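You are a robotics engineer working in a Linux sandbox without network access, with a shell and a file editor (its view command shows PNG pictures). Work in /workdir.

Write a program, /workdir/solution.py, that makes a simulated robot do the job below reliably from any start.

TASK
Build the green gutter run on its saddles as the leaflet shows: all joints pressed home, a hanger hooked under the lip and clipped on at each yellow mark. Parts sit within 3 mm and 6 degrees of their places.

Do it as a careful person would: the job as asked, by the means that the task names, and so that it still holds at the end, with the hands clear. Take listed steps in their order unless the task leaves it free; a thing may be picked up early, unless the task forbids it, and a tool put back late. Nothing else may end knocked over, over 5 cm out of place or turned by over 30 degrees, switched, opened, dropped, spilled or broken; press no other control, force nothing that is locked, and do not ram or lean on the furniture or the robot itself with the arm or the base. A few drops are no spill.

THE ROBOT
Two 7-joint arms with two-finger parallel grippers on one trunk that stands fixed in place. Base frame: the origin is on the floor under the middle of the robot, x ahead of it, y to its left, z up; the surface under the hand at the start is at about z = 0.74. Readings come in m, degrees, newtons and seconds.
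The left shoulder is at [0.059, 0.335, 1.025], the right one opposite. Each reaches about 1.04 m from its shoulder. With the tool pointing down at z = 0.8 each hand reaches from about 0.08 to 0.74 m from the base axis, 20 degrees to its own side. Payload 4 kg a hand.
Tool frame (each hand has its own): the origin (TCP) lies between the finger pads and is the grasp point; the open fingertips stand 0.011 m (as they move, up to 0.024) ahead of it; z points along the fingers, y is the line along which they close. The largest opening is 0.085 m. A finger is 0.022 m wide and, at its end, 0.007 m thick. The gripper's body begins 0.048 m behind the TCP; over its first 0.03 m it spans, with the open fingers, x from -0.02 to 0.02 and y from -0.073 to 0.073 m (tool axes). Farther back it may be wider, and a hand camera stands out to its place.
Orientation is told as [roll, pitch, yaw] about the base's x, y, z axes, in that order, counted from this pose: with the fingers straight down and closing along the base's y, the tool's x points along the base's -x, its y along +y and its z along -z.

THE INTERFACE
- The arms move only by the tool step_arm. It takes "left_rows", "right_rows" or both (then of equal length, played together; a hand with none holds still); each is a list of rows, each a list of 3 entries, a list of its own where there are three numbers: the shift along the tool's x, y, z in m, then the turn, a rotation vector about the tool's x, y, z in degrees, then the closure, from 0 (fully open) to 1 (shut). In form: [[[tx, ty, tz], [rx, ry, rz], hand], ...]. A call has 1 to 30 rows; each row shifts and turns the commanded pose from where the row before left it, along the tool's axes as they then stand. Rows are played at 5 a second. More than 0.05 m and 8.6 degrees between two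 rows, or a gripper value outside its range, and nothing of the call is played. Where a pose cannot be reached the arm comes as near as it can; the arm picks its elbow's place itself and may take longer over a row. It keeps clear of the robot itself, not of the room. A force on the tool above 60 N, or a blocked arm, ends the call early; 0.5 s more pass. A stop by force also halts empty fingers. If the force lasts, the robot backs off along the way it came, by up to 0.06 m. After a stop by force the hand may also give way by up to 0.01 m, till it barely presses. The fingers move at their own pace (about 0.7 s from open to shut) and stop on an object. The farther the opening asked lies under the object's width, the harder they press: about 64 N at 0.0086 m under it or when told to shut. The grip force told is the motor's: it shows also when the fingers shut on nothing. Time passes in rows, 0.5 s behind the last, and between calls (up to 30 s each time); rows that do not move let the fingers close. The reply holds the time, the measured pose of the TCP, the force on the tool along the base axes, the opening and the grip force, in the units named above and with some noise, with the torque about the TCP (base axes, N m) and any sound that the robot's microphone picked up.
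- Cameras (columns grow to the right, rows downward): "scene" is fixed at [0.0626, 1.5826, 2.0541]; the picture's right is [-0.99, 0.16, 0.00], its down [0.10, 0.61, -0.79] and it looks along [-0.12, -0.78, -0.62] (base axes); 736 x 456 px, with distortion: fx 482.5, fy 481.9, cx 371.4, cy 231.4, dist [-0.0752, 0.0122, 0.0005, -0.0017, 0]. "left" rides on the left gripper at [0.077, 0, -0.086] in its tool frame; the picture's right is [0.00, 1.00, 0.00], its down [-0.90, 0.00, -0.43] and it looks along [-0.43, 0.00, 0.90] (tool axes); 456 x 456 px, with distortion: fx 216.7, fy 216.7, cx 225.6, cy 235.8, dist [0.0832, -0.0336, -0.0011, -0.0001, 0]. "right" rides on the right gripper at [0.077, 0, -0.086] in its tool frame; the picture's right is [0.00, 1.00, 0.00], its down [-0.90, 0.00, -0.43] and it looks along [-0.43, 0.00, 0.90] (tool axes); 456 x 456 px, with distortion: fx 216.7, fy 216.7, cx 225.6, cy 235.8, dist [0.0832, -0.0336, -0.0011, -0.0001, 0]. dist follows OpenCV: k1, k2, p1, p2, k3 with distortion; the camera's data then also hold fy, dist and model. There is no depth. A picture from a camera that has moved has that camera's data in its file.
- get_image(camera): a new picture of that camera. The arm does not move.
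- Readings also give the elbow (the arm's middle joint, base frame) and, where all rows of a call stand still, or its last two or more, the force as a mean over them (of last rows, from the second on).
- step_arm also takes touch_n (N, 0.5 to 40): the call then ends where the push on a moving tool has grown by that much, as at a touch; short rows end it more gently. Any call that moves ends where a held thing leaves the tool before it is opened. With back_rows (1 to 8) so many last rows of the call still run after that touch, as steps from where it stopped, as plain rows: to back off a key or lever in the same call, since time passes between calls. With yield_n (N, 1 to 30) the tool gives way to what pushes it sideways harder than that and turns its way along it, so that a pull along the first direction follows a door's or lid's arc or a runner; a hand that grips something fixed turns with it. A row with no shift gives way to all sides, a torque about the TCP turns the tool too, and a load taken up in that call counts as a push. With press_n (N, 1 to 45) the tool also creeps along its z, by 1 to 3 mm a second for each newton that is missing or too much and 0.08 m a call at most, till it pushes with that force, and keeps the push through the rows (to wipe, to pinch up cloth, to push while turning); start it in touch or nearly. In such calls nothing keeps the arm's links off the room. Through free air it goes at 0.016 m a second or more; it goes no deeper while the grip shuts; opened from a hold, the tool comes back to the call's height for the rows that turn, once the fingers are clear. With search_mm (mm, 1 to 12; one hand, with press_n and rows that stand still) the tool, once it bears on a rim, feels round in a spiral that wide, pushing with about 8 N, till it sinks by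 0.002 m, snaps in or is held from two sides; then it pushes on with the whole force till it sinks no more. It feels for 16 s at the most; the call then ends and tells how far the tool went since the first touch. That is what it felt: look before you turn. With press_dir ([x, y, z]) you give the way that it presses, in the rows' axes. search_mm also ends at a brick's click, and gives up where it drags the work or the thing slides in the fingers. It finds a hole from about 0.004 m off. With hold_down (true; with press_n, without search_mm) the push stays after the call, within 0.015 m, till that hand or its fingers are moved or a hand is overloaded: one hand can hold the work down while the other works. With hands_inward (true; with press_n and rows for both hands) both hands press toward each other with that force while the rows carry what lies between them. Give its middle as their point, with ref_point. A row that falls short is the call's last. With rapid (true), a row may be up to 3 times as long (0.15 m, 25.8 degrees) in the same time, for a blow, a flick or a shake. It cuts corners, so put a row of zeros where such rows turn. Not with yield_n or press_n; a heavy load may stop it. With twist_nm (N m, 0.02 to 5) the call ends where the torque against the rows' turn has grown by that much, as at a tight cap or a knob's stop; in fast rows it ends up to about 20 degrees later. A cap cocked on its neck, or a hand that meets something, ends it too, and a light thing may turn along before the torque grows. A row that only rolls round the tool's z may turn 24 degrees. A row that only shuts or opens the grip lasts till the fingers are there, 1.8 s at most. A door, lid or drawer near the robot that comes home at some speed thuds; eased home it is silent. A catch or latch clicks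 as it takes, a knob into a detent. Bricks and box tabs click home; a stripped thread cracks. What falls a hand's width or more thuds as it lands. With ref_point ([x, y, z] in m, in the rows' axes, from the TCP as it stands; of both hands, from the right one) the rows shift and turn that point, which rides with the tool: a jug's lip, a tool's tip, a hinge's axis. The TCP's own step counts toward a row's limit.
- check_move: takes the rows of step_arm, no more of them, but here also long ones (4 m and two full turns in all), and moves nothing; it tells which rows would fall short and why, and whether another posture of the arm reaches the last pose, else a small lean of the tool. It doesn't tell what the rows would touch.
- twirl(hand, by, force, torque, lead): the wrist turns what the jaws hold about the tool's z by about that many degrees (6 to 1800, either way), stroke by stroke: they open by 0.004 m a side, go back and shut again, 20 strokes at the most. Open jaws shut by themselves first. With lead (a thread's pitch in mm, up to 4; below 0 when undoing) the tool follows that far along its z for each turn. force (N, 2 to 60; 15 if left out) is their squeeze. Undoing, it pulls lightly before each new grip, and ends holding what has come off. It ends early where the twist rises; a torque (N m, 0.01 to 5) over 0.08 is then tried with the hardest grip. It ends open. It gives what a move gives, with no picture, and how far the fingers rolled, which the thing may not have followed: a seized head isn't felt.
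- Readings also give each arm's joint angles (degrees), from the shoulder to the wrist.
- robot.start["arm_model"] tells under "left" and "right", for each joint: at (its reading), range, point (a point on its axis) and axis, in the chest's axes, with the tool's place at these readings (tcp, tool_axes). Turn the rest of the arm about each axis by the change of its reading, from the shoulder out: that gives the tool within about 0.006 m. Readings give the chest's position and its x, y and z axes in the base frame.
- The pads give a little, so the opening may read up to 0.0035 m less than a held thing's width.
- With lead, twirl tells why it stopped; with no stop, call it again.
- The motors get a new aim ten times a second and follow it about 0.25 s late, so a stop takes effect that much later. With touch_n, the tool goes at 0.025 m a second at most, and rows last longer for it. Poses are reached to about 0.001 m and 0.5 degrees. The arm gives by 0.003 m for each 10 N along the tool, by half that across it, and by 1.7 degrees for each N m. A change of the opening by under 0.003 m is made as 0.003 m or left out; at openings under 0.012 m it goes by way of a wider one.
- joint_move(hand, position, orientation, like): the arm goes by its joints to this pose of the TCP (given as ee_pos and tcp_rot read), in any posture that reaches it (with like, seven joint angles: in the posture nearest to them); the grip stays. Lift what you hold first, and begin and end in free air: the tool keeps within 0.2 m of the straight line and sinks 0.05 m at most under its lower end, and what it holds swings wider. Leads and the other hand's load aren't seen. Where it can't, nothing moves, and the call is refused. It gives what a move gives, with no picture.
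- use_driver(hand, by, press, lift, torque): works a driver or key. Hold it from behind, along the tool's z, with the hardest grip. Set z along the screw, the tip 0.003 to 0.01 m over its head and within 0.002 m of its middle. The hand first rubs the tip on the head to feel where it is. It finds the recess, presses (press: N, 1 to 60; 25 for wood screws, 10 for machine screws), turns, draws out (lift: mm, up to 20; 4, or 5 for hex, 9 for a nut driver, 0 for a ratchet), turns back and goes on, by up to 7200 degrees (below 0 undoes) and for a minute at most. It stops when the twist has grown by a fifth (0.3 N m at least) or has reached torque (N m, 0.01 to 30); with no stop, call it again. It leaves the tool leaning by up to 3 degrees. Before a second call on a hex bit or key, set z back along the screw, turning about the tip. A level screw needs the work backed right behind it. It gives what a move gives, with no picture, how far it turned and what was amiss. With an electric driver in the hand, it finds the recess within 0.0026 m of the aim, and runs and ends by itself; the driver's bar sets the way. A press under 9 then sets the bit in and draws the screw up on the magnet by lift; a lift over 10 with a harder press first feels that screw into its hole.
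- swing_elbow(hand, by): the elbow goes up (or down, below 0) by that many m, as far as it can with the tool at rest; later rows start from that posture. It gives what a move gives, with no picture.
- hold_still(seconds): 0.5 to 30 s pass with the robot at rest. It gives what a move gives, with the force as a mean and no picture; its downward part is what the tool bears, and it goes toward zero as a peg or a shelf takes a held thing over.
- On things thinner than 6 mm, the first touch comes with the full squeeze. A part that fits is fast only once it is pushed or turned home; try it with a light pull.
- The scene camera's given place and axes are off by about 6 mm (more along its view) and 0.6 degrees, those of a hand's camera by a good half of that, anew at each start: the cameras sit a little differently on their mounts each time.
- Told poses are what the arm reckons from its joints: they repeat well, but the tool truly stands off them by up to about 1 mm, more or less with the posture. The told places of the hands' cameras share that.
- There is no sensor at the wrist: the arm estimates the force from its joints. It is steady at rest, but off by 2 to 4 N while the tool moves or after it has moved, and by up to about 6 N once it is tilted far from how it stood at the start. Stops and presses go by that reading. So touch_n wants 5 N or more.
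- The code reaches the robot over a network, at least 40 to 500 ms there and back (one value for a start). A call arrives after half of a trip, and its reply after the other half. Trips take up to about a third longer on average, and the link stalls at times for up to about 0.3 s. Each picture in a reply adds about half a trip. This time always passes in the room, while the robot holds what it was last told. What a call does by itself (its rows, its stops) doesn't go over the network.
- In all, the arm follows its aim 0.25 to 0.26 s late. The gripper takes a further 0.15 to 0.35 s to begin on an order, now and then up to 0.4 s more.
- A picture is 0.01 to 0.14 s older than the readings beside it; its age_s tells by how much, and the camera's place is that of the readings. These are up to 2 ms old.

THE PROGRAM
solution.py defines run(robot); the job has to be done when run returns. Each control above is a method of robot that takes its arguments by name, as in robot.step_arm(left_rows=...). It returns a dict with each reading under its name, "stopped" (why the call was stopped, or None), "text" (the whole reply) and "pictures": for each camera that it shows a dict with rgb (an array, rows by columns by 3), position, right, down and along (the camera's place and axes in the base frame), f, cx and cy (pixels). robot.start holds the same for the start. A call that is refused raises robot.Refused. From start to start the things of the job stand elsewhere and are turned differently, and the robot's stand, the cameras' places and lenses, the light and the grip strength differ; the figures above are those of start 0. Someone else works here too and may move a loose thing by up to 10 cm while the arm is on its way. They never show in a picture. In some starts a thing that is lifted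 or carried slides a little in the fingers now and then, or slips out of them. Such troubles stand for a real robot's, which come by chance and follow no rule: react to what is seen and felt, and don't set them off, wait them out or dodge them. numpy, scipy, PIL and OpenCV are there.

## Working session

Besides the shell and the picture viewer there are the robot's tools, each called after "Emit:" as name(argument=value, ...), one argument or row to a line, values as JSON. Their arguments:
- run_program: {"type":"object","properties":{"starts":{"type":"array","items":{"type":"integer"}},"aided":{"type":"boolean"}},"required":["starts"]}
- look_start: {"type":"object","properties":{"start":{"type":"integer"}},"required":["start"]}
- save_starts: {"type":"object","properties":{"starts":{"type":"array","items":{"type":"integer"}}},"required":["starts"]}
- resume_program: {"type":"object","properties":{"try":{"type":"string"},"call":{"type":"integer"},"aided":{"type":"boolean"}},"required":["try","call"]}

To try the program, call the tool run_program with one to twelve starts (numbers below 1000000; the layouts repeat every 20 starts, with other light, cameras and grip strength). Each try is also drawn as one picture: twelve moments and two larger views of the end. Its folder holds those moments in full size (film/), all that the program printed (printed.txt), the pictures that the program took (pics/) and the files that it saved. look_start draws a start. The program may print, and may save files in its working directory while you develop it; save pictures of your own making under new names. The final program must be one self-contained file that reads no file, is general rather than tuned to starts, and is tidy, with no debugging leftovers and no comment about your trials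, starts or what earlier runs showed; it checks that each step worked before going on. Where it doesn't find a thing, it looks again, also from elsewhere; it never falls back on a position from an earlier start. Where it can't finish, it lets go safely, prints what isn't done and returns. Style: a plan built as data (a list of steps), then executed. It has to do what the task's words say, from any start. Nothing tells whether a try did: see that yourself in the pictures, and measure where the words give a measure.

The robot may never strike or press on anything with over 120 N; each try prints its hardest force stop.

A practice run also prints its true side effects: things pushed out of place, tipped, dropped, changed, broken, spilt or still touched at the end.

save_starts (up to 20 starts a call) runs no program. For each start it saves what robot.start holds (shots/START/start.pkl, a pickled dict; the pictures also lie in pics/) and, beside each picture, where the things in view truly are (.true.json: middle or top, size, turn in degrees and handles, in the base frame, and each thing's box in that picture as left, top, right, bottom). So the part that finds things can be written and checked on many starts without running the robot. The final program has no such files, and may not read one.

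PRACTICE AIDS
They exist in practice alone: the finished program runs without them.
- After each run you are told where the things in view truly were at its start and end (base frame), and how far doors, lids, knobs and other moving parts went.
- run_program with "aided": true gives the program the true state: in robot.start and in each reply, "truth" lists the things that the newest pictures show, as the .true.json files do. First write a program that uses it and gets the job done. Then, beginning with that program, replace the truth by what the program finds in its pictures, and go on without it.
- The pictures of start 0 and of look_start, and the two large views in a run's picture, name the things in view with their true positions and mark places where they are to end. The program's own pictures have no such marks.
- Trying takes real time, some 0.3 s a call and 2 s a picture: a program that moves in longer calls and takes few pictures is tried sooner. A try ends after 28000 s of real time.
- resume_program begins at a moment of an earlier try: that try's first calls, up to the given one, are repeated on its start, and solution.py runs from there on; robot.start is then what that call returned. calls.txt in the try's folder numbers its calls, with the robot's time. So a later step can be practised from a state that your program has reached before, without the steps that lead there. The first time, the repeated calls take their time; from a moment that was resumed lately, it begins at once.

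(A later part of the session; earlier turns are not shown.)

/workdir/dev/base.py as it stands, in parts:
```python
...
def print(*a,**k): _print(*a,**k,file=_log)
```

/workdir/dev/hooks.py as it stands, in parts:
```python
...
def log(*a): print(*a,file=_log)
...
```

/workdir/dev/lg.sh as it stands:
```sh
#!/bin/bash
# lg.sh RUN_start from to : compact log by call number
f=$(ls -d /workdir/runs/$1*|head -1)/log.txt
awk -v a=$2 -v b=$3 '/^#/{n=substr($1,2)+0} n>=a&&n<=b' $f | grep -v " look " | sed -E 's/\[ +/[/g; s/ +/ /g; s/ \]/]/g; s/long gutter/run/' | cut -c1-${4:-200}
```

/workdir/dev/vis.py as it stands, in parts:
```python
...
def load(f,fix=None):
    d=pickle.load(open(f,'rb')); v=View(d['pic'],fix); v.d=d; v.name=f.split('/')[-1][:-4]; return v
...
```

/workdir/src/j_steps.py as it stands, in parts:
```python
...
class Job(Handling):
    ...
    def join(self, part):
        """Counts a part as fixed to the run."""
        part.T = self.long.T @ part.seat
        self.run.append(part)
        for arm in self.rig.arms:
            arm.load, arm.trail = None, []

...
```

Emit:
run_program(
  starts=[8,12,14,15],
  aided=true,
)

```text
start 8: the program ran to its end; ended at 948 s after 587 calls; force stops 0; side effects: none; picture: runs/055_start8/film.png
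truly, at the start (base frame, m): long green gutter middle [0.62, 0.05, 0.833], turned -90.0 degrees; hidden hanger middle [0.457, 0.04, 0.773], turned -90.0 degrees; hidden hanger middle [0.457, -0.035, 0.773], turned -90.0 degrees; hidden hanger middle [0.457, -0.11, 0.773], turned -90.0 degrees; wire leaf strainer middle [0.407, 0.221, 0.789], turned 11.0 degrees; green slip joiner middle [0.457, -0.206, 0.799], turned 0.0 degrees; short green gutter middle [0.457, -0.38, 0.797], turned 0.0 degrees; green left-hand end cap middle [0.622, 0.318, 0.8], turned -180.0 degrees; green right-hand end cap middle [0.622, -0.415, 0.8], turned 0.0 degrees; drop outlet middle [0.414, 0.117, 0.768], turned -32.0 degrees; gutter kit board middle [0.55, -0.05, 0.768], turned -90.0 degrees
truly, at the end (base frame, m): long green gutter middle [0.621, 0.048, 0.833], turned -90.0 degrees; hidden hanger middle [0.624, 0.162, 0.871], turned -90.0 degrees; hidden hanger middle [0.624, -0.027, 0.871], turned -90.0 degrees; hidden hanger middle [0.624, -0.215, 0.87], turned -90.0 degrees; wire leaf strainer middle [0.641, 0.068, 0.81], turned 15.0 degrees; green slip joiner middle [0.628, -0.114, 0.799], turned 4.0 degrees; short green gutter middle [0.621, -0.207, 0.833], turned 0.0 degrees; green left-hand end cap middle [0.621, 0.203, 0.831], turned -180.0 degrees; green right-hand end cap middle [0.621, -0.298, 0.831], turned 0.0 degrees; drop outlet middle [0.642, 0.068, 0.777], turned -27.0 degrees; clip middle [0.687, 0.162, 0.872], turned to -3.9 degrees (shut -6.0, open 25.0); clip middle [0.687, -0.215, 0.871], turned to -1.8 degrees (shut -6.0, open 25.0); clip middle [0.687, -0.027, 0.872], turned to -3.9 degrees (shut -6.0, open 25.0); gutter kit board middle [0.551, -0.05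, 0.768], turned -90.0 degrees; orange crew t-shirt middle [0.883, -0.352, 0.784], its own corners (two of the hem, then the upper outer ends) [[0.977, -0.344, 0.743], [0.873, -0.371, 0.742], [0.964, -0.223, 0.752], [0.952, -0.412, 0.741]], the middle of its top edge [0.773, -0.32, 0.744], 12% lying open; gutter leaflet middle [0.927, 0.175, 0.873], turned -74.0 degrees
truly, parts that move: clip turns from -6 (shut) to 25 (open) degrees: -6 at the start, -6 to -6 on the way, -6 at the end; clip turns from -6 (shut) to 25 (open) degrees: -6 at the start, -6 to -6 on the way, -6 at the end; clip turns from -6 (shut) to 25 (open) degrees: -6 at the start, -6 to -6 on the way, -6 at the end; clip turns from -6 (shut) to 25 (open) degrees: -6 at the start, -6 to 1.9 on the way, -1.8 at the end; clip turns from -6 (shut) to 25 (open) degrees: -6 at the start, -6 to -6 on the way, -6 at the end; clip turns from -6 (shut) to 25 (open) degrees: -6 at the start, -6 to -6 on the way, -6 at the end; clip turns from -6 (shut) to 25 (open) degrees: -6 at the start, -6 to -6 on the way, -6 at the end; clip turns from -6 (shut) to 25 (open) degrees: -6 at the start, -6 to -6 on the way, -6 at the end
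press the joiner onto the long gutter: the joiner has slipped out of the hand
press the short gutter into the joiner: the short gutter does not snap
press on the left cap: the left cap does not snap

start 12: the program ran to its end; ended at 747 s after 428 calls; force stops 0; side effects: none; picture: runs/055_start12/film.png
truly, at the start (base frame, m): long green gutter middle [0.67, 0.05, 0.833], turned -90.0 degrees; hidden hanger middle [0.507, 0.04, 0.773], turned -90.0 degrees; hidden hanger middle [0.507, -0.035, 0.773], turned -90.0 degrees; hidden hanger middle [0.507, -0.11, 0.773], turned -90.0 degrees; wire leaf strainer middle [0.711, 0.392, 0.789], turned -5.0 degrees; green slip joiner middle [0.507, -0.206, 0.799], turned 0.0 degrees; short green gutter middle [0.507, -0.38, 0.797], turned 0.0 degrees; green left-hand end cap middle [0.672, 0.318, 0.8], turned -180.0 degrees; green right-hand end cap middle [0.672, -0.415, 0.8], turned 0.0 degrees; drop outlet middle [0.497, 0.11, 0.768], turned 126.0 degrees; gutter kit board middle [0.6, -0.05, 0.768], turned -90.0 degrees
truly, at the end (base frame, m): long green gutter middle [0.672, 0.045, 0.833], turned -90.0 degrees; hidden hanger middle [0.676, 0.16, 0.87], turned -90.0 degrees; hidden hanger middle [0.675, -0.028, 0.871], turned -90.0 degrees; hidden hanger middle [0.674, -0.219, 0.87], turned -90.0 degrees; wire leaf strainer middle [0.711, 0.392, 0.789], turned -5.0 degrees; green slip joiner middle [0.671, -0.116, 0.831], turned 0.0 degrees; short green gutter middle [0.671, -0.212, 0.833], turned 0.0 degrees; green left-hand end cap middle [0.672, 0.318, 0.8], turned -180.0 degrees; green right-hand end cap middle [0.672, -0.415, 0.8], turned 0.0 degrees; drop outlet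 middle [0.507, 0.066, 0.768], turned 140.0 degrees; gutter kit board middle [0.6, -0.05, 0.768], turned -90.0 degrees
truly, parts that move: clip turns from -6 (shut) to 25 (open) degrees: -6 at the start, -6 to 2.5 on the way, -1.5 at the end; clip turns from -6 (shut) to 25 (open) degrees: -6 at the start, -6 to -6 on the way, -6 at the end; clip turns from -6 (shut) to 25 (open) degrees: -6 at the start, -6 to -6 on the way, -6 at the end; clip turns from -6 (shut) to 25 (open) degrees: -6 at the start, -6 to -6 on the way, -6 at the end; clip turns from -6 (shut) to 25 (open) degrees: -6 at the start, -6 to -6 on the way, -6 at the end; clip turns from -6 (shut) to 25 (open) degrees: -6 at the start, -6 to -6 on the way, -6 at the end; clip turns from -6 (shut) to 25 (open) degrees: -6 at the start, -6 to -6 on the way, -6 at the end; clip turns from -6 (shut) to 25 (open) degrees: -6 at the start, -6 to -6 on the way, -6 at the end
press the outlet into its hole: the outlet does not go in
press the outlet into its hole: the outlet does not go in
press the outlet into its hole: the outlet does not go in
press the outlet into its hole: the outlet does not go in
press the outlet into its hole: the outlet does not go in
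not done: press the outlet into its hole; set the strainer into the outlet; press on the left cap; press on the right cap; set the run in its place on the saddles

start 14: the program ran to its end; ended at 605 s after 354 calls; force stops 0; side effects: none; picture: runs/055_start14/film.png
truly, at the start (base frame, m): long green gutter middle [0.57, 0.1, 0.833], turned -90.0 degrees; hidden hanger middle [0.407, 0.09, 0.773], turned -90.0 degrees; hidden hanger middle [0.407, 0.015, 0.773], turned -90.0 degrees; hidden hanger middle [0.407, -0.06, 0.773], turned -90.0 degrees; wire leaf strainer middle [0.336, 0.33, 0.789], turned 131.0 degrees; green slip joiner middle [0.407, -0.156, 0.799], turned 0.0 degrees; short green gutter middle [0.407, -0.33, 0.797], turned 0.0 degrees; green left-hand end cap middle [0.572, 0.368, 0.8], turned -180.0 degrees; green right-hand end cap middle [0.572, -0.365, 0.8], turned 0.0 degrees; drop outlet middle [0.45, 0.236, 0.768], turned -51.0 degrees; gutter kit board middle [0.5, 0.0, 0.768], turned -90.0 degrees
truly, at the end (base frame, m): long green gutter middle [0.571, 0.101, 0.833], turned -90.0 degrees; hidden hanger middle [0.574, 0.215, 0.871], turned -90.0 degrees; hidden hanger middle [0.574, 0.026, 0.871], turned -90.0 degrees; hidden hanger middle [0.574, -0.164, 0.87], turned -90.0 degrees; wire leaf strainer middle [0.592, 0.122, 0.81], turned 66.0 degrees; green slip joiner middle [0.571, -0.06, 0.831], turned 0.0 degrees; short green gutter middle [0.571, -0.157, 0.833], turned 0.0 degrees; green left-hand end cap middle [0.571, 0.256, 0.831], turned -180.0 degrees; green right-hand end cap middle [0.571, -0.247, 0.831], turned 0.0 degrees; drop outlet middle [0.592, 0.121, 0.777], turned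 -52.0 degrees; clip middle [0.637, 0.216, 0.872], turned to -3.9 degrees (shut -6.0, open 25.0); clip middle [0.638, -0.164, 0.871], turned to -2.0 degrees (shut -6.0, open 25.0); clip middle [0.637, 0.026, 0.872], turned to -3.9 degrees (shut -6.0, open 25.0); gutter kit board middle [0.5, 0.0, 0.768], turned -90.0 degrees; orange crew t-shirt middle [0.833, -0.302, 0.784], its own corners (two of the hem, then the upper outer ends) [[0.927, -0.294, 0.743], [0.823, -0.321, 0.742], [0.914, -0.173, 0.752], [0.902, -0.362, 0.741]], the middle of its top edge [0.723, -0.27, 0.744], 12% lying open; gutter leaflet middle [0.924, 0.112, 0.873], turned -74.0 degrees
truly, parts that move: clip turns from -6 (shut) to 25 (open) degrees: -6 at the start, -6 to 2.1 on the way, -2 at the end; clip turns from -6 (shut) to 25 (open) degrees: -6 at the start, -6 to -6 on the way, -6 at the end; clip turns from -6 (shut) to 25 (open) degrees: -6 at the start, -6 to -6 on the way, -6 at the end; clip turns from -6 (shut) to 25 (open) degrees: -6 at the start, -6 to -6 on the way, -6 at the end; clip turns from -6 (shut) to 25 (open) degrees: -6 at the start, -6 to -6 on the way, -6 at the end; clip turns from -6 (shut) to 25 (open) degrees: -2.2 at the start, -2.2 to -2.1 on the way, -2.1 at the end; clip turns from -6 (shut) to 25 (open) degrees: -6 at the start, -6 to -6 on the way, -6 at the end; clip turns from -6 (shut) to 25 (open) degrees: -6 at the start, -6 to -6 on the way, -6 at the end

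start 15: the program ran to its end; ended at 572 s after 295 calls; force stops 0; side effects: none; picture: runs/055_start15/film.png
truly, at the start (base frame, m): long green gutter middle [0.571, 0.2, 0.833], turned -90.0 degrees; hidden hanger middle [0.407, 0.19, 0.773], turned -90.0 degrees; hidden hanger middle [0.407, 0.115, 0.773], turned -90.0 degrees; hidden hanger middle [0.385, 0.043, 0.773], turned -57.0 degrees; wire leaf strainer middle [0.324, 0.411, 0.789], turned -16.0 degrees; green slip joiner middle [0.407, -0.056, 0.799], turned 0.0 degrees; short green gutter middle [0.407, -0.23, 0.797], turned 0.0 degrees; green left-hand end cap middle [0.572, 0.467, 0.8], turned -180.0 degrees; green right-hand end cap middle [0.572, -0.265, 0.8], turned 0.0 degrees; drop outlet middle [0.37, 0.303, 0.768], turned 36.0 degrees; gutter kit board middle [0.5, 0.1, 0.768], turned -90.0 degrees
truly, at the end (base frame, m): long green gutter middle [0.572, 0.201, 0.833], turned -91.0 degrees; hidden hanger middle [0.407, 0.115, 0.773], turned -90.0 degrees; hidden hanger middle [0.385, 0.042, 0.773], turned -57.0 degrees; wire leaf strainer middle [0.324, 0.411, 0.789], turned -16.0 degrees; green slip joiner middle [0.57, 0.04, 0.799], turned -4.0 degrees; short green gutter middle [0.405, -0.099, 0.797], turned 0.0 degrees; green left-hand end cap middle [0.572, 0.467, 0.8], turned 180.0 degrees; green right-hand end cap middle [0.572, -0.265, 0.8], turned 0.0 degrees; drop outlet middle [0.37, 0.303, 0.768], turned 36.0 degrees; gutter kit board middle [0.5, 0.1, 0.768], turned -90.0 degrees; gutter leaflet middle [0.902, 0.267, 0.873], turned -70.0 degrees; orange crew t-shirt middle [0.833, -0.203, 0.784], its own corners (two of the hem, then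 the upper outer ends) [[0.927, -0.195, 0.743], [0.823, -0.222, 0.742], [0.914, -0.074, 0.752], [0.902, -0.262, 0.741]], the middle of its top edge [0.723, -0.171, 0.744], 12% lying open
truly, parts that move: clip turns from -6 (shut) to 25 (open) degrees: -6 at the start, -6 to -6 on the way, -6 at the end; clip turns from -6 (shut) to 25 (open) degrees: -6 at the start, -6 to -6 on the way, -6 at the end; clip turns from -6 (shut) to 25 (open) degrees: -6 at the start, -6 to -6 on the way, -6 at the end; clip turns from -6 (shut) to 25 (open) degrees: -6 at the start, -6 to -6 on the way, -6 at the end
press the short gutter into the joiner: the short gutter does not sink into its saddles
press the short gutter into the joiner: the short gutter does not sink into its saddles
press the short gutter into the joiner: the short gutter does not sink into its saddles
press the short gutter into the joiner: the short gutter does not sink into its saddles
press the short gutter into the joiner: the short gutter does not sink into its saddles
not done: press the short gutter into the joiner; find the yellow marks; hook and clip on hanger 1; hook and clip on hanger 2; hook and clip on hanger 3; press the outlet into its hole; set the strainer into the outlet; press on the left cap; press on the right cap; set the run in its place on the saddles
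```

```bash
cd /workdir; dev/lg.sh 055_start15 23 70 230
```

```text
 fit 0.71 n3401 run [1.2 -0.6 44.] [0. -0. -0.1] moved[-1.2 -5. 0.] err[0.2 -0.6 -1.] y-90.0 t0
 fit 0.69 n2087 board [-70.1 -100.5 -20.3] [0. -0. -0.] moved[0.1 0.2 -0.] 
 fit 0.71 n1308 run [1.2 -0.7 44.] [0. -0. -0.1] moved[0. -0.2 0.] err[0.2 -0.7 -1.] y-90.0 t0
 fit 0.56 n270 left cap [2.6 266.4 11.1] [-1.9 -0.2 -0.] moved[-0. -0.2 0.8] err[0.6 -0.6 -0.9] y-180.0 t92
 fit 0.76 n223 right cap [1.7 -466. 9.7] [-1.5 0.2 0.] moved[-0.7 0.4 -0.6] err[-0.3 -1. -2.3] y0.0 t90
 best 0.41 n832 [0.37, 0.23, 0.23, 0.41, 0.23, 0.4, 0.23, 0.4] joiner [-161.8 -257.6 10.3] [0.1 -0.2 -0.6] err[1.2 -1.6 -0.7] y0.0 t90
 best 0.86 n745 [0.86] short gutter [-161. -431.1 7.9] [-0.1 0. 0.1] err[2. -1.1 -1.1] y0.0 t90
 best 0.80 n1034 [0.8] hanger [-162.1 -86.4 -16.6] [-0.1 -0. 0.2] err[0.9 -1.4 -1.6] y-90.0 t1
 best 0.64 n85 [0.63, 0.16, 0.64, 0.2, 0.02, 0.08, 0.08, 0.1] hanger [-183.7 -158.7 -16.6] [0. -0. 33.2] err[1.3 -1.7 -1.6] y-57.0 t1
 best 0.62 n83 [0.62, 0.16, 0.07, 0.08, 0.06, 0.09, 0.01, 0.02] hanger [-162.1 -11.1 -16.6] [-0. -0.1 0.2] err[0.9 -1.1 -1.6] y-90.0 t1
 best 0.63 n180 [0.63, 0.05, 0.04, 0.13, 0.05] outlet [-199.8 102.3 -20.3] [0.1 -0.1 -169.9] err[0.2 -0.7 -0.3] y36.0 t0
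 best 0.49 n692 [0.49] strainer [-246.3 210.6 1.] [0. 0.1 -8.1] err[-0.3 -0.4 -0.] y-16.0 t0
marks [-74.6 115.4] level 751.2183677799812 [array([2.5, 3. , -0.2, 0. , 0. , 0.]), array([-0.1, 3.5, -0.7, 0. , -0. , -0.])]
=== press the joiner onto the run (state 23)
--- put_joiner ['joiner'] real 114
--- take [] real 114
#24 [88] R[-229.1 -271.4 103.8][-0.1 -0.1 269.5] F[1 -1 0] w85.2 d1.9 
 fit 0.50 n157 joiner [-164.8 -257.5 10.3] [0.1 -0.2 0.4] moved[-3. 0. -0.] err[-1.8 -1.5 -0.7] y0.0 t90
#26 [90] R[-228.4 -271. 104.2][-0. -0.2 269.4] F[0 -1 1] w18.4 d0.9 
#27 [91] R[-229.7 -271.4 102.1][-0.1 -0.2 270.4] F[0 0 0] w18.4 d0.8 
#28 [92] R[-230.4 -270.9 102.][0.4 -0.3 270.4] F[0 0 0] w18.4 d0.8 
#29 [94] R[-230.8 -270.9 59.7][0.4 -0.3 270.4] F[0 0 0] w18.4 d0.8 
#30 [96] R[-230.5 -271. 60.1][0.4 -0.5 270.4] F[1 0 1] w2.0 d0.7 
#32 [98] L[9.8 188. 119.2][0. 0.1 89.5] F[-1 -1 0] w85.2 d0.9 
 fit 0.88 n141 run [0.7 -0.3 44.] [0. -0. -0.2] moved[-0.5 0.4 0.] err[-0.3 -0.3 -1.] y-90.0 t0
#34 [101] L[8.7 188. 23.7][0. -0.1 90.] F[0 0 1] w85.2 d0.7 
#35 [103] L[8.6 188.2 -5.6][0. -0.1 90.] F[0 0 0] w85.2 d0.3 
#36 [107] R[-66.6 -212. 90.5][0.5 -0. 269.9] F[0 0 -1] w2.0 d0.8 
 follow 0.97 [-0.5 0. 0.] joiner [-1.2 -199. 41.] [0.2 0. -0.1] err[-0.2 -2. 0.] y0.0 t90
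 fit 0.58 n71 run [1.3 -1.2 44.] [0. -0. -0.1] moved[0.6 -0.9 0.] err[0.3 -1.2 -1.] y-90.0 t0
#38 [109] R[-64.5 -213. 89.8][0.5 -0. 269.9] F[0 -1 0] w2.0 d0.5 
#39 [110] L[9.2 178.8 -5.6][0. -0.1 90.] F[0 0 0] w85.2 d0.6 
#40 [113] R[-64.3 -174.9 89.3][-0. -0.1 269.9] F[0 0 0] w2.0 d0.7 
#41 [116] L[9.9 136.3 -5.3][0. -0.1 90.] F[0 1 0] w85.2 d1.3 R[-64.2 -217.1 89.6][-0. -0.1 269.9] F[-1 1 -2] w2.0 d0.7 
#42 [117] R[-64.4 -217.3 93.6][-0. -0.1 269.9] F[0 0 -2] w2.0 d0.8 
--- squeeze ['joiner'] real 173
#43 [118] L[9.5 134.3 -5.4][-0.1 -0.1 89.9] F[0 2 0] w85.2 d1.2 R[-64.1 -215.7 94.][-0.1 -0.1 269.8] F[-1 -1 -1] w2.0 d1.0 
#44 [120] L[10. 133.1 -5.5][-0.2 -0.2 89.9] F[0 7 0] w85.2 d3.8 R[-63.7 -216. 93.2][-0.5 -0.1 269.4] F[0 -5 -1] w2.0 d3.5 
#45 [121] L[10.2 132.5 -5.5][-0.4 -0.2 89.8] F[0 11 0] w85.2 d7.1 R[-63.6 -216.5 93.5][-0.4 -0.1 269.4] F[0 -7 0] w2.0 d5.1 
#46 [123] L[10.4 131.7 -5.6][-0.5 -0.2 89.9] F[0 16 0] w85.2 d10.3 R[-63.1 -216.8 94.][-0.4 -0.1 269.5] F[-1 -11 1] w2.0 d6.6 
#47 [124] L[10.3 130.9 -5.7][-0.6 -0.2 89.8] F[0 19 0] w85.2 d13.1 R[-63.1 -217.7 93.7][-0.4 -0.1 269.6] F[-2 -12 3] w2.0 d7.6 
#48 [126] L[10.5 129.4 -5.6][-0.7 -0.2 89.8] F[2 23 0] w85.2 d15.6 R[-63.2 -218.8 93.7][-0.5 0. 269.8] F[-2 -14 3] w2.0 d9.1 heard: snap
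#49 [127] L[11.6 129.3 -5.4][-1. -0.4 89.9] F[1 2 0] w85.2 d1.1 R[-62.8 -219. 93.9][-0.4 0. 269.9] F[0 0 -1] w2.0 d0.5 
#50 [130] L[9.3 190.8 -6.1][-0.4 -0.2 90.1] F[-1 0 0] w85.2 d0.5 R[-64.9 -175.3 91.9][-0. -0.1 269.6] F[0 1 0] w2.0 d0.9 
#51 [131] R[-65. -175.2 91.9][-0. -0.1 269.6] F[0 1 0] w2.0 d0.8 
#52 [132] R[-65.4 -174.5 91.6][0.4 -0.1 269.9] F[-1 0 1] w2.0 d0.1 
#53 [134] R[-65.2 -174.3 91.4][0.4 -0.1 269.9] F[0 1 1] w18.0 d0.3 
#54 [135] L[8.5 190.4 139.4][0. -0.3 90.1] F[-1 0 0] w85.2 d1.0 R[-65.1 -174.4 138.][0.4 -0.1 269.9] F[-1 0 0] w18.0 d0.5 
=== press the short gutter into the joiner (state 54)
--- put_short ['short gutter'] real 201
--- centre_run [2.5] real 201
--- inspect [] real 201
#55 [140] L[-115. 150.2 166.1][-0. -25. 179.9] F[0 1 1] w85.2 d1.3 R[-114.9 -200.5 167.5][0.3 -24.8 180.2] F[0 0 0] w18.0 d0.3 
#58 [142] L[-33.7 59.4 199.4][0.1 -0.2 180.1] F[1 -1 1] w85.2 d1.1 R[-32.6 -341.2 200.2][0.1 0.3 180.1] F[-1 0 0] w18.0 d1.0 
 fit 0.85 n877 board [-69.7 -100.7 -20.3] [0. -0. -0.] moved[0.4 -0.2 -0.] 
 fit 0.61 n1219 run [1.1 1.9 44.] [0. -0. -0.] moved[-0.5 2.6 0.] err[1.1 -1.1 -1.] y-90.0 t0
--- hold ['left'] real 208
#61 [148] L[63.3 72.3 113.5][-0.1 -0. 270.2] F[0 0 1] w85.2 d0.9 
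 fit 0.67 n238 run [2.1 1.7 44.] [0. -0. -0.1] moved[1. -0.2 0.] err[2.1 -1.3 -1.] y-90.0 t0
#63 [150] L[63.2 72.3 113.8][-0.1 -0. 270.2] F[0 0 1] w18.0 d0.3 
#64 [151] L[63.7 72.1 117.7][-0.1 0. 269.7] F[0 0 1] w18.0 d0.8 
#65 [152] L[64.2 71.1 116.4][-0.1 0. 269.7] F[0 0 1] w18.0 d1.0 
#66 [155] L[64. 71.1 69.3][-0.1 0. 269.7] F[0 0 1] w18.0 d0.5 
#67 [156] L[64.1 71.1 69.5][-0.1 0. 269.7] F[0 0 1] w2.4 d0.6 
--- hold ['right'] real 217
#68 [158] R[-32.8 -340.8 200.4][-0. 0.2 180.1] F[-1 0 1] w85.2 d0.6 
#69 [162] R[63.6 -125.4 112.5][14.9 0. 269.8] F[0 1 0] w85.2 d0.4 
 fit 0.50 n258 run [2.5 1.8 44.] [0. -0. 0.1] moved[0.4 0.1 -0.] err[1.5 -1.2 -1.] y-90.0 t0
```

```bash
cd /workdir; grep -n -E "^(===|!!!)" runs/055_start8/log.txt | cut -c1-120;  dev/lg.sh 055_start8 68 100 230
```

```text
1:=== find the board and the parts (state 0)
41:=== press the joiner onto the long gutter (state 23)
59:!!! put_joiner Trouble the joiner has slipped out of the hand
76:=== press the joiner onto the long gutter (state 47)
131:=== press the short gutter into the joiner (state 90)
225:!!! put_short Trouble the short gutter does not snap
240:=== press the short gutter into the joiner (state 173)
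271:=== find the yellow marks (state 199)
277:=== hook and clip on hanger 1 (state 201)
324:=== hook and clip on hanger 2 (state 233)
375:=== hook and clip on hanger 3 (state 269)
423:=== press the outlet into its hole (state 302)
474:=== set the strainer into the outlet (state 338)
515:=== press on the left cap (state 364)
589:!!! put_cap Trouble the left cap does not snap
668:=== press on the left cap (state 485)
715:=== press on the right cap (state 520)
756:=== set the run in its place on the saddles (state 552)
 follow 0.97 [-0.5 0. 0.] joiner [0.8 -198. 40.7] [-0. 0. -0.3] err[-0.2 -1. -1.3] y0.0 t90
 fit 0.58 n88 run [1.8 0.4 44.7] [0. -0. 0.] moved[0.7 -0.4 0.] err[1.8 0.4 -0.3] y-90.0 t0
#69 [162] R[-64.6 -211.3 90.2][-0. 0.1 270.2] F[0 -1 -1] w1.9 d0.6 
#70 [163] L[8.5 180.9 -5.][-0.1 0.1 89.9] F[0 2 -1] w85.3 d0.9 
#71 [166] R[-62.9 -173.7 90.8][-0. -0. 270.1] F[0 0 1] w1.9 d1.5 
#72 [168] L[8.9 138.6 -5.5][-0.1 0.1 89.9] F[1 2 -2] w85.3 d0.9 R[-63.2 -215.8 90.1][-0. 0.1 270.2] F[0 0 1] w1.9 d0.9 
#73 [170] R[-63.9 -216. 95.][-0. 0.1 270.2] F[-1 1 -1] w1.9 d0.7 
--- squeeze ['joiner'] real 213
#74 [171] L[9. 136.5 -5.8][-0.2 0.1 89.9] F[0 1 -2] w85.3 d1.2 R[-63.4 -213. 94.3][-0. 0.1 270.2] F[-2 1 -1] w1.9 d0.7 
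#75 [172] L[9.2 136. -5.9][-0.2 0.1 89.8] F[1 6 -2] w85.3 d4.5 R[-62.9 -212.7 93.8][-0.4 -0.1 269.7] F[0 -5 0] w1.9 d4.0 
#76 [174] L[9.1 134.6 -5.7][-0.1 0.2 89.9] F[1 9 -2] w85.3 d7.1 R[-63. -213.5 93.9][-0.7 -0.1 269.5] F[0 -7 0] w1.9 d5.9 
#77 [175] L[9.9 133.3 -5.8][-0.1 0.2 89.8] F[0 12 -2] w85.3 d9.8 R[-62.2 -214.5 93.7][-0.9 -0.1 269.3] F[0 -10 -1] w1.9 d8.2 
#78 [177] L[10.1 132.5 -5.9][-0.2 0.2 89.8] F[0 16 -2] w85.3 d13.0 R[-62.3 -214.8 93.7][-0.6 -0.2 269.3] F[-1 -12 0] w1.9 d9.0 
#79 [178] L[10.3 132.1 -6.][-0.2 0.1 89.8] F[-2 21 -1] w85.3 d16.6 R[-62.4 -215. 93.6][-0.5 -0.2 269.2] F[-1 -13 0] w1.9 d10.3 
#80 [179] L[10.4 132.1 -6.][-0.4 0. 89.8] F[-2 26 0] w85.3 d20.6 R[-62.7 -215.2 93.8][-0.5 -0.2 269.3] F[-1 -15 0] w1.9 d11.9 
#81 [181] L[10.6 132. -6.][-0.4 0. 89.7] F[-3 30 0] w85.3 d24.5 R[-62.7 -215.1 93.8][-0.6 -0.1 269.3] F[-3 -19 1] w1.9 d13.7 
#82 [182] L[11. 131.4 -6.2][-0.7 -0.1 89.6] F[-3 34 0] w85.3 d27.9 R[-62.8 -215.3 93.7][-0.8 -0.1 269.4] F[-3 -20 1] w1.9 d14.0 
#83 [183] L[11.1 131.1 -6.3][-0.8 -0.1 89.6] F[-4 40 1] w85.3 d31.6 R[-62.8 -215.4 93.7][-0.9 -0.1 269.4] F[-3 -21 1] w1.9 d15.5 
#84 [185] L[11. 129.7 -6.3][-0.9 -0.1 89.6] F[-6 42 3] w85.3 d34.1 R[-62.5 -216.6 93.9][-1. -0.1 269.6] F[-5 -26 4] w1.9 d18.5 heard: snap
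#85 [187] L[11.1 129.9 -6.2][-0.8 0. 89.6] F[-1 0 0] w85.3 d0.2 R[-62.1 -216.6 93.6][-0.8 0. 269.8] F[-2 1 0] w1.9 d0.5 
#86 [190] L[9.1 193.3 -5.1][0.1 0.1 90.1] F[0 -1 -2] w85.3 d1.2 R[-63.7 -174.1 91.8][-0. -0. 270.3] F[-1 2 0] w1.9 d1.1 
#87 [191] R[-63.7 -174.1 91.8][-0. -0. 270.3] F[-1 2 0] w1.9 d1.1 
#88 [192] R[-64.2 -172.7 92.6][0.5 -0.1 269.8] F[-1 1 -1] w1.9 d0.7 
#89 [194] R[-63.7 -172.6 92.6][0.2 -0. 269.8] F[0 2 2] w18.0 d1.0 
#90 [196] L[8.7 192.6 139.2][0.1 -0. 90.] F[0 0 -2] w85.3 d0.5 R[-63.8 -172.9 138.8][0.2 -0.1 269.8] F[0 0 0] w18.0 d0.7 
=== press the short gutter into the joiner (state 90)
--- put_short ['short gutter'] real 252
--- centre_run [2.5] real 252
--- inspect [] real 252
#91 [200] L[-114.6 150.9 168.2][0.1 -25. 180.2] F[1 -1 -3] w85.3 d0.2 R[-114.4 -199. 168.6][0.2 -24.7 180.3] F[2 2 1] w18.0 d0.6 
#94 [203] L[-32. 60.9 201.2][0. -0.1 180.2] F[0 1 -2] w85.3 d0.7 R[-32.5 -339.4 200.6][0.2 -0.1 180.2] F[0 0 1] w18.0 d0.6 
 fit 0.87 n884 board [-69.4 -99.3 -19.6] [0. -0. 0.] moved[0.2 -0. -0.] 
 fit 0.70 n1218 run [2.3 3.6 44.7] [0. -0. 0.4] moved[0.4 3.1 0.] err[0.3 0.6 -0.3] y-90.0 t0
--- hold ['left'] real 259
#97 [208] L[63.5 74.4 114.9][-0.1 -0.1 270.5] F[0 0 -1] w85.3 d0.4 
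 fit 0.80 n207 run [2.7 3.3 44.7] [0. 0. 0.3] moved[0.5 -0.3 0.] err[0.7 0.3 -0.3] y-90.0 t0
#99 [210] L[63.8 74.6 114.9][-0.1 -0.1 270.5] F[1 0 -1] w17.7 d0.4 
#100 [211] L[65. 74. 117.7][-0.1 -0.1 270.5] F[0 0 -4] w17.7 d1.0 
```

```bash
cd /workdir; cat > dev/tl.py <<'E'
import pickle,glob,sys,numpy as np
run,name=sys.argv[1:3]; last=None
for f in sorted(glob.glob(f'/workdir/runs/{run}*/v*.pkl'),key=lambda f:int(f.split('/v')[-1][:-4])):
    T=pickle.load(open(f,'rb'))['truth'] or []
    g=[t for t in T if 'long' in t['name']]
    for t in T:
        if name in t['name']:
            c=(np.array(t['centre'])*1000).round().astype(int).tolist(); val=(c,t.get('yaw'),t.get('tilt'))
            if val!=last: print(f.split('/')[-1],val,'rel',(np.array(c)-np.array(g[0]['centre'])*1000).round() if g else ''); last=val
E
python3 dev/tl.py 055_start15 joiner | head -20;  python3 dev/tl.py 055_start8 joiner | head -20; dev/lg.sh 055_start15 70 86 230;
```

```text
v004.pkl ([407, -56, 799], 0.0, 90) rel [-164. -256.  -34.]
v031.pkl ([405, -56, 799], 0.0, 90) rel [-166. -256.  -34.]
v037.pkl ([569, 3, 829], 0.0, 90) rel [  -2. -197.   -4.]
v056.pkl ([570, 42, 831], 0.0, 90) rel [   0. -161.   -2.]
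v083.pkl ([570, 40, 799], -4.0, 90) rel [  -2. -161.  -34.]
v004.pkl ([457, -206, 799], 0.0, 90) rel [-163. -256.  -34.]
v031.pkl ([458, -206, 799], 0.0, 90) rel [-162. -256.  -34.]
v043.pkl ([447, -208, 799], -1.0, 90) rel [-173. -258.  -34.]
v062.pkl ([447, -207, 800], -1.0, 90) rel [-173. -257.  -33.]
v068.pkl ([621, -147, 830], 0.0, 90) rel [   1. -197.   -3.]
v092.pkl ([622, -108, 831], 0.0, 90) rel [   0. -161.   -2.]
v106.pkl ([620, -107, 831], 0.0, 90) rel [   0. -161.   -2.]
v119.pkl ([620, -109, 799], -3.0, 90) rel [  -1. -160.  -34.]
v147.pkl ([621, -109, 799], -2.0, 90) rel [   0. -160.  -34.]
v169.pkl ([624, -110, 799], 2.0, 90) rel [   2. -162.  -34.]
v201.pkl ([626, -116, 799], 6.0, 90) rel [   3. -166.  -34.]
v231.pkl ([626, -115, 799], 6.0, 90) rel [   4. -164.  -34.]
v239.pkl ([626, -116, 799], 6.0, 90) rel [   4. -165.  -34.]
v267.pkl ([626, -115, 799], 6.0, 90) rel [   3. -164.  -34.]
v341.pkl ([626, -116, 799], 6.0, 90) rel [   3. -166.  -34.]
v382.pkl ([626, -115, 799], 6.0, 90) rel [   3. -165.  -34.]
v453.pkl ([628, -114, 799], 4.0, 90) rel [   5. -159.  -36.]
 fit 0.50 n258 run [2.5 1.8 44.] [0. -0. 0.1] moved[0.4 0.1 -0.] err[1.5 -1.2 -1.] y-90.0 t0
#71 [164] R[63.5 -125.3 112.6][14.9 0. 269.8] F[0 1 0] w18.0 d0.2 
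#72 [165] R[64.4 -125.2 115.8][15.2 0.2 270.3] F[1 2 1] w18.0 d0.4 
#73 [168] R[64.8 -113.6 69.][15.2 0.2 270.2] F[1 1 -1] w18.0 d0.6 
#74 [170] R[64.2 -112.8 69.9][14.8 0.6 270.3] F[0 0 0] w3.2 d0.8 heard: pop
#75 [171] L[64.4 68.4 70.3][-0. -0.3 269.5] F[2 1 1] w2.4 d0.6 R[63.1 -115.5 70.][14.8 0.4 270.] F[1 3 2] w3.2 d0.4 
#76 [172] L[63.4 68.4 69.][-0. -0.3 269.5] F[0 1 -1] w18.0 d1.1 
#77 [173] R[62.9 -116.3 68.7][15.1 -0. 269.9] F[0 2 -1] w18.0 d1.3 
#78 [175] L[63.8 68.6 138.7][-0. -0.2 269.6] F[1 -1 -2] w18.0 d0.8 
#79 [177] L[63.3 68.3 138.7][-0. -0.2 269.6] F[1 0 -2] w85.2 d0.6 
#80 [178] R[63.5 -133.6 136.2][15.1 -0.1 269.9] F[1 2 -1] w18.0 d1.1 
#81 [180] R[63.5 -133.7 136.4][15.1 -0.1 269.9] F[1 2 -1] w84.8 d0.9 
--- inspect [] real 248
#82 [184] L[-114.3 148.8 168.1][0.2 -24.6 180.] F[1 0 0] w85.2 d1.0 R[-114. -200.2 168.3][-0. -24.9 179.9] F[1 1 0] w84.8 d1.2 
#85 [187] L[-32.7 58.8 200.4][0.1 0.2 180.2] F[0 1 0] w85.2 d0.7 R[-32.6 -340.1 200.7][0. 0.2 179.7] F[-1 1 1] w84.8 d0.6 
```

```bash
cd /workdir; grep -h -o "heard:.*" runs/05*/log.txt | sed 's/  */ /g' | sort | uniq -c; grep -n "heard" runs/055_start8/log.txt | cut -c1-30,140-260;  dev/lg.sh 055_start8 183 199 230; dev/lg.sh 055_start8 364 392 200;
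```

```text
      2 heard: pop
     43 heard: snap
124:#84 [185] L[ 11.  129.7  -18.5  heard: snap
160:#110 [232] R[  64.6 -126.5
267:#196 [373] L[ 11.6 173.2  9.1 stopped in row 4 (left hand): the arm was blocked (hand on something outside); the command heard: snap
471:#336 [569] L[24.4 19.8 27.
709:#515 [845] L[ 24.1 157.8  d15.8  heard: snap
750:#547 [891] L[ 17.3 159.4  5 d19.9  heard: snap
#183 [355] R[12. -373.3 -5.4][-0. -0. 270.5] F[1 -2 -2] w85.3 d0.7 
--- squeeze ['short gutter'] real 441
#184 [356] L[10.3 179.8 -5.7][0. -0. 89.8] F[0 2 -3] w85.3 d0.9 R[11.7 -371.2 -5.5][0. -0.1 270.5] F[-1 0 -2] w85.3 d0.7 
#185 [358] L[10.4 175.3 -6.][0. -0. 89.8] F[-1 0 -3] w85.3 d1.3 R[12.1 -367.2 -5.6][-0. -0. 270.5] F[1 -1 -1] w85.3 d1.0 
#186 [359] L[10.1 173.4 -5.9][-0.1 0. 89.9] F[-2 4 -2] w85.3 d1.7 R[11.7 -364.4 -5.6][0. -0.1 270.4] F[0 -3 -1] w85.3 d1.8 
#187 [360] L[10. 173.3 -5.9][-0.2 0. 89.9] F[-2 8 -1] w85.3 d5.4 R[11.7 -364.3 -5.6][0.2 -0.1 270.3] F[-1 -9 -1] w85.3 d5.6 
#188 [362] L[10. 173.2 -5.9][-0.3 0. 89.9] F[-3 12 -2] w85.3 d9.3 R[11.7 -364.2 -5.7][0.2 -0.1 270.3] F[-1 -13 0] w85.3 d9.5 
#189 [363] L[10. 173.1 -6.][-0.4 0. 89.9] F[-4 17 0] w85.3 d13.2 R[11.7 -364.1 -5.7][0.3 -0.1 270.3] F[-2 -18 0] w85.3 d13.4 
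#190 [364] L[10. 173. -6.][-0.5 -0.1 89.9] F[-4 22 0] w85.3 d17.1 R[11.6 -364. -5.7][0.4 -0.1 270.3] F[-3 -23 1] w85.3 d17.3 
#191 [366] L[10.1 173. -6.][-0.6 -0.1 89.9] F[-6 26 0] w85.3 d21.0 R[11.6 -363.9 -5.7][0.5 -0.1 270.2] F[-4 -28 1] w85.3 d21.2 
#192 [367] L[10.1 172.9 -6.1][-0.7 -0.1 89.9] F[-6 32 1] w85.3 d24.9 R[11.3 -363.8 -5.7][0.6 -0.1 270.2] F[-4 -33 1] w85.3 d25.1 
#193 [369] L[10.3 172.8 -5.9][-0.8 -0.1 89.9] F[-6 36 2] w85.3 d28.8 R[11.3 -363.7 -5.7][0.7 -0.1 270.1] F[-6 -38 2] w85.3 d29.0 
#194 [370] L[10.3 172.8 -5.9][-0.9 -0.1 89.9] F[-8 41 0] w85.3 d32.8 R[11.2 -363.6 -5.7][0.8 -0.1 270.1] F[-6 -42 2] w85.3 d32.9 
#195 [371] L[10.5 173. -5.8][-0.5 -0.1 89.9] F[-8 43 1] w85.3 d37.0 R[11.1 -363.5 -5.7][0.8 -0.1 270.] F[-7 -46 3] w85.3 d36.8 
#196 [373] L[11.6 173.2 -4.6][-1. -0.3 89.3] F[-1 2 -3] w85.3 d41.0 R[11.3 -362.1 -5.4][1.7 -0.4 270.5] F[-1 -2 -1] w85.3 d39.1 stopped in row 4 (left hand): the arm was blocked (hand on something outside); the command heard: snap
#197 [374] L[11.7 173.7 -5.8][0.1 -0.2 89.6] F[0 0 -1] w85.3 d1.3 R[11.7 -362.6 -5.7][0.6 -0.3 270.3] F[-1 -3 -1] w85.3 d0.7 
#198 [376] L[11.8 183.3 -5.8][0.1 -0.2 89.6] F[1 -2 -2] w85.3 d1.2 R[12.4 -372.7 -5.4][0.5 -0.3 270.2] F[-1 -1 -2] w85.3 d1.2 
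#199 [377] L[12. 181.6 139.5][0.1 -0.2 89.6] F[0 0 -3] w85.3 d1.8 R[12.3 -369.2 139.2][0.5 -0.3 270.2] F[0 -1 -2] w85.3 d3.1 
=== find the yellow marks (state 199)
--- read_marks [] real 481
 fit 0.57 n144 strainer [23.4 21. 20.7] [1. -2.2 0.6] moved[-0.1 0.8 -1.7] err[-0.6 1. -1.3] y14.0 t0
=== press on the left cap (state 364)
--- put_cap ['left cap'] real 802
--- take [] real 802
#365 [606] L[11.7 19. 111.8][0.5 -9.8 180.5] F[0 1 -1] w84.9 d0.3 
#366 [609] L[-45.4 318.4 98.][-30.4 0.4 179.7] F[-2 0 -1] w84.9 d2.0 
 fit 0.60 n92 left cap [2. 267.6 11.2] [-1.1 0.1 0.5] moved[-0.2 -0.2 0.] err[-0. 0.6 -0.8] y-180.0 t93
#368 [611] L[21.8 276.3 90.5][-0.9 0.1 180.7] F[-1 -1 1] w84.9 d1.0 
#369 [613] L[22.2 276.2 90.7][-0.9 0.1 180.7] F[1 0 -1] w20.1 d0.5 
#370 [614] L[22.5 275. 87.][-0.9 0.1 180.7] F[-1 2 0] w20.1 d0.7 
#371 [615] L[21.6 275.7 87.1][-1.4 0.1 180.2] F[1 3 -1] w20.1 d0.5 
#372 [617] L[21.3 274.1 45.3][-1.4 0.1 180.2] F[1 1 0] w20.1 d0.7 
#373 [618] L[22.3 274. 45.1][-1.5 0.1 180.1] F[1 1 0] w2.5 d0.7 
#375 [621] R[-191. -548. 250.2][0.1 -0.2 179.9] F[-1 1 2] w85.3 d0.5 
#376 [625] R[8.4 -379.7 119.7][0. 0.1 89.9] F[0 1 2] w85.3 d0.7 
 fit 0.81 n97 run [3.3 1.8 44.7] [0. 0. -0.1] moved[0.7 1.7 0.] err[0.3 1.8 -0.3] y-90.0 t0
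#378 [627] R[9.9 -379.2 24.8][0. -0. 89.8] F[1 1 0] w85.3 d0.6 
#379 [629] R[9.9 -379.6 -5.1][0. -0. 89.8] F[-1 0 1] w85.3 d0.9 
#380 [631] R[9.7 -370.4 -5.2][0. -0. 89.9] F[1 0 0] w85.3 d0.7 
#381 [633] L[23.7 186.9 75.3][-0.4 0.2 179.6] F[0 1 -2] w2.5 d0.5 
 follow 0.62 [-2.1 -0.7 -0.2] left cap [2.4 180.8 43.5] [-0.4 0.3 -0.4] err[-1.6 -0.2 8.5] y180.0 t90
 fit 0.43 n88 run [3.9 0.3 44.7] [0. 0. -0.2] moved[0.6 -1.5 0.] err[0.9 0.3 -0.3] y-90.0 t0
#383 [634] L[24.3 185.3 73.][0.2 -0.3 179.6] F[0 1 0] w2.5 d0.7 
#384 [635] L[25.2 185.5 72.5][0.2 -0.3 180.1] F[0 2 -1] w2.5 d0.4 
 follow 0.60 [0.5 -0.1 0.] left cap [4.2 179.6 39.9] [0.2 -0.2 0.1] err[-2.8 0.6 7.9] y-180.0 t90
 fit 0.40 n76 run [4. 0.1 44.7] [0. 0. -0.2] moved[0.1 -0.3 -0.] err[1. 0.1 -0.3] y-90.0 t0
#386 [636] L[25.4 185.5 73.7][-0.4 0.2 179.6] F[-2 2 -1] w2.5 d0.6 
#387 [638] L[25.2 162.6 72.1][0.2 -0.3 180.] F[2 0 -3] w2.5 d1.2 
#388 [640] L[25.4 162.8 76.6][0.2 -0.3 180.1] F[1 1 -4] w2.5 d1.3 
--- squeeze ['left cap'] real 861
#389 [641] L[24.8 159.2 76.6][-0. -0.3 179.6] F[1 0 -4] w2.5 d1.2 R[10.7 -366.9 -4.9][0.1 -0. 89.9] F[0 0 0] w85.3 d1.1 
#390 [642] L[25.8 158.8 76.7][0.5 -0.1 179.7] F[2 6 -3] w2.5 d3.7 R[9.9 -366.1 -4.7][0.2 0.1 90.1] F[0 -4 0] w85.3 d3.8 
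#391 [644] L[26.2 158.7 76.7][0.4 -0.2 179.8] F[1 9 -2] w2.5 d7.5 R[9.8 -365.8 -4.8][0.4 0. 90.2] F[0 -9 0] w85.3 d7.5 
#392 [645] L[26.6 158.5 77.1][0.6 -0. 179.9] F[1 12 -1] w2.5 d11.3 R[9.6 -365.8 -4.9][0.5 0.1 90.2] F[0 -14 0] w85.3 d11.5 
```

```bash
cd /workdir; grep -n -E "^(===|!!!)" runs/055_start12/log.txt | cut -c1-120 | head -14; n=$(grep -m1 "outlet into" runs/055_start12/log.txt | grep -o "[0-9]*)" | tr -d ')'); dev/lg.sh 055_start12 $n $((n+26)) 230
```

```text
1:=== find the board and the parts (state 0)
41:=== press the joiner onto the long gutter (state 23)
94:=== press the short gutter into the joiner (state 64)
151:=== find the yellow marks (state 108)
157:=== hook and clip on hanger 1 (state 110)
207:=== hook and clip on hanger 2 (state 145)
257:=== hook and clip on hanger 3 (state 180)
309:=== press the outlet into its hole (state 215)
344:!!! put_outlet Trouble the outlet does not go in
370:=== press the outlet into its hole (state 254)
415:!!! put_outlet Trouble the outlet does not go in
440:=== press the outlet into its hole (state 299)
485:!!! put_outlet Trouble the outlet does not go in
510:=== press the outlet into its hole (state 344)
#215 [389] L[-8.8 110. 157.][-0.4 -15.4 179.7] F[0 2 -2] w40.0 d0.7 
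=== press the outlet into its hole (state 215)
--- put_outlet ['outlet'] real 517
--- take [] real 517
#216 [390] L[-8.8 110. 156.7][-0.4 -15.4 179.7] F[0 2 -2] w85.1 d0.6 
#217 [393] L[-181.6 59.8 48.6][0.7 -10. 183.9] F[1 2 0] w84.8 d0.5 
 fit 0.79 n93 outlet [-173.7 60. -20.] [0. -0. 3.8] moved[-0.3 -0.4 0.] err[-0.7 0. -0.] y126.0 t0
#219 [395] L[-181.3 59.8 49.][0.7 -10.1 183.9] F[1 2 0] w72.0 d0.5 
#220 [396] L[-180.6 59.7 46.2][0.7 -10. 183.9] F[0 1 0] w72.0 d0.5 
#221 [398] L[-173.4 59.5 4.4][0.7 -10.1 183.9] F[0 1 1] w72.0 d0.6 
#222 [400] L[-173.5 59.5 4.6][0.7 -10.1 183.9] F[0 1 1] w57.6 d0.6 
#224 [405] L[23.5 13.6 138.1][0.1 -10. 179.9] F[-1 2 -1] w57.6 d0.7 
 follow 0.86 [0.3 -0.2 0.1] outlet [23.2 13.6 113.2] [0.1 0. -0.1] err[-0.8 -0.4 -0.8] y122.0 t0
 fit 0.45 n328 run [1.1 -5.1 44.2] [0. -0. -0.2] moved[-0.8 0.7 0.] err[-0.9 -0.1 -0.8] y-90.0 t0
#226 [407] L[22.1 15.4 103.2][-0.1 -9.9 179.5] F[1 2 -1] w57.6 d0.7 
#227 [408] L[23.1 14.5 103.4][-0. -10.3 179.9] F[0 2 -2] w57.6 d0.7 
 follow 0.91 [0.1 0. -0.] outlet [22.9 14.5 78.4] [-0. -0.3 -0.1] err[-1.1 -0.5 -0.6] y122.0 t0
 fit 0.45 n290 run [1.1 -5.1 44.2] [0. -0. -0.2] moved[-0.1 -0.1 0.] err[-0.9 -0.1 -0.8] y-90.0 t0
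#229 [410] L[22.1 14.7 103.1][-0. -10.2 179.9] F[0 2 -2] w57.6 d0.5 
 follow 0.91 [0. 0. -0.] outlet [21.9 14.7 78.1] [-0. -0.2 -0.1] err[-1.1 -0.3 -0.9] y122.0 t0
 fit 0.45 n298 run [1.2 -5.2 44.2] [0. -0. -0.3] moved[0.2 -0. 0.] err[-0.8 -0.2 -0.8] y-90.0 t0
#231 [412] L[22.2 14.7 49.7][-0. -9.7 179.4] F[0 0 2] w57.6 d0.4 
 follow 0.83 [0.4 0. -0.] outlet [21.8 14.7 24.3] [0.1 0.3 -0.6] err[-1.2 -0.3 -0.7] y121.0 t0
 fit 0.15 n126 run [1.8 -3.9 44.2] [0. -0. -0.3] moved[0.5 1.2 0.] err[-0.2 1.1 -0.8] y-90.0 t0
#233 [414] L[22.2 14.6 50.][-0. -10.2 179.9] F[0 -1 2] w57.6 d0.4 
#234 [416] L[22.6 15.1 23.9][-0. -10.2 179.9] F[-2 1 1] w57.6 d10.1 stopped in row 2 (left hand): the force on the tool changed by as much as was asked; the c 
#235 [417] L[22.7 15. 23.9][-0. -10.2 179.9] F[-2 1 1] w57.6 d0.1 
 follow 0.52 [29.5 0. 0.] outlet [22.5 15. -31.] [-0. -0.2 -0.1] err[-1.5 0. -31.] y122.0 t0
 fit 0.25 n14 run [1.7 -5.2 44.2] [0. -0. -0.3] moved[0.5 -0. -0.] err[-0.3 -0.2 -0.8] y-90.0 t0
!!! put_outlet Trouble the outlet does not go in
--- recover [] real 549
#237 [418] R[-240.6 -547.2 250.8][-0.1 -0.2 179.9] F[-2 1 0] w40.0 d0.0 
#238 [423] L[23.8 13.7 138.6][-0. -10.2 179.9] F[0 2 -2] w57.6 d0.6 
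#239 [424] L[23.8 13.8 137.9][-0. -10.2 179.9] F[0 2 -2] w57.6 d0.7 R[-240.6 -547.2 250.8][-0.1 -0.2 179.9] F[-2 1 0] w40.0 d0.0 
--- put_down ['left'] real 557
--- set_down ['left'] real 557
#240 [428] L[-163.5 15.1 90.2][0.2 -9.9 179.9] F[0 0 0] w57.6 d1.3 
#241 [429] L[-163.3 16.4 90.5][0.1 -9.9 179.9] F[0 -1 0] w57.6 d0.8 
```

```bash
cd /workdir; cat > dev/snaps.py <<'E'
import re,glob,sys
for f in sorted(sum([glob.glob(f'/workdir/runs/{r}*/log.txt') for r in sys.argv[1:]],[])):
    step='';prev='';out=[]
    for l in open(f):
        if l.startswith('==='): step=l
        if l.startswith('#') and ' F[' in l:
            if 'heard: snap' in l:
                g=lambda s:'/'.join(str(max(abs(int(x)) for x in m.split()[1:])) for m in re.findall(r'F\[([^\]]*)\]',s))+'d'+'/'.join(str(round(float(x))) for x in re.findall(r' d([0-9.]+)',s))
                nm=[k for k in('short','joiner','outlet','left cap','right cap','hanger') if k in step]
                out.append(f"{nm[0] if nm else step}: {g(prev)}>{g(l)}")
            prev=l
    print(f.split('/')[-2],' | '.join(out))
E
python3 dev/snaps.py 04 05
```

```text
040_start7 
041_start7 
042_start7 
043_start7 
044_start7 
045_start2 
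045_start21 
045_start23 
045_start25 
045_start7 
045_start9 
046_start21 
047_start21 : 23/14d16/8>26/17d19/10 | : 21/24d17/17>26/28d21/20
048_start21 : 18/13d13/8>23/15d16/9 | : 22/26d16/17>27/30d19/20 | : 24d13>32d16
048_start22 : 19/12d17/9>23/16d20/11 | : 29/27d25/24>34/31d29/28
049_start21 : 12/10d9/5>16/13d12/6 | : 23/25d17/17>27/30d21/20 | : 15d7>20d10 | : 17/15d11/11>19/20d14/14
049_start22 : 29/18d24/13>32/20d27/15 | : 34/29d27/26>38/33d31/30
049_start24 : 25/15d19/10>30/19d22/12 | : 27/24d20/19>32/30d23/23 | : 8d9>18d13
049_start26 : 18/12d13/7>22/16d16/9 | : 36/36d26/26>40/41d29/29
050_start21 
051_start22 joiner: 33/19d28/17>36/23d30/20 | short: 30/29d25/24>33/33d29/28 | outlet: 18d14>22d17 | left cap: 15/15d12/12>18/19d16/15 | right cap: 19/20d17/18>23/23d21/21
051_start24 joiner: 23/14d17/9>25/18d20/11 | short: 31/28d24/24>33/34d28/28 | outlet: 15d10>19d13 | left cap: 23/24d19/19>27/28d22/23 | right cap: 12/12d10/10>15/16d13/13
052_start24 
053_start3 joiner: 32/18d26/12>35/20d28/15 | short: 24/26d20/20>29/29d24/24 | outlet: 24d18>28d21 | left cap: 15/14d13/12>19/19d16/15 | right cap: 12/11d9/9>16/16d12/12
053_start4 joiner: 38/22d33/16>40/25d36/19 | short: 30/32d23/24>34/36d27/27 | outlet: 21d14>26d17 | left cap: 6/7d4/6>10/12d7/9 | right cap: 20/20d14/15>23/23d17/18
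053_start5 joiner: 19/12d15/7>22/15d17/9 | short: 22/24d18/17>26/27d22/20 | outlet: 20d13>25d16 | left cap: 10/13d10/8>13/17d13/12 | right cap: 15/16d13/13>20/19d17/16
053_start6 joiner: 32/18d24/11>35/21d26/13 | short: 25/21d15/16>29/25d19/20 | outlet: 34d22>40d24 | left cap: 15/17d13/12>19/21d16/14 | right cap: 12/13d9/8>16/15d12/10
055_start12 joiner: 23/16d19/11>27/18d21/13 | short: 25/27d20/20>29/31d23/24
055_start14 joiner: 18/13d13/8>20/16d15/10 | short: 32/31d21/22>38/37d25/26 | outlet: 21d13>26d15 | left cap: 12/13d9/8>14/16d11/11 | right cap: 12/13d9/10>15/16d12/12
055_start15 joiner: 19/12d13/8>23/14d16/9
055_start8 joiner: 40/21d32/16>42/26d34/18 | short: 43/46d37/37>3/2d41/39 | outlet: 35d24>39d28 | left cap: 14/16d12/12>16/20d15/16 | right cap: 21/18d16/17>26/23d20/20
```

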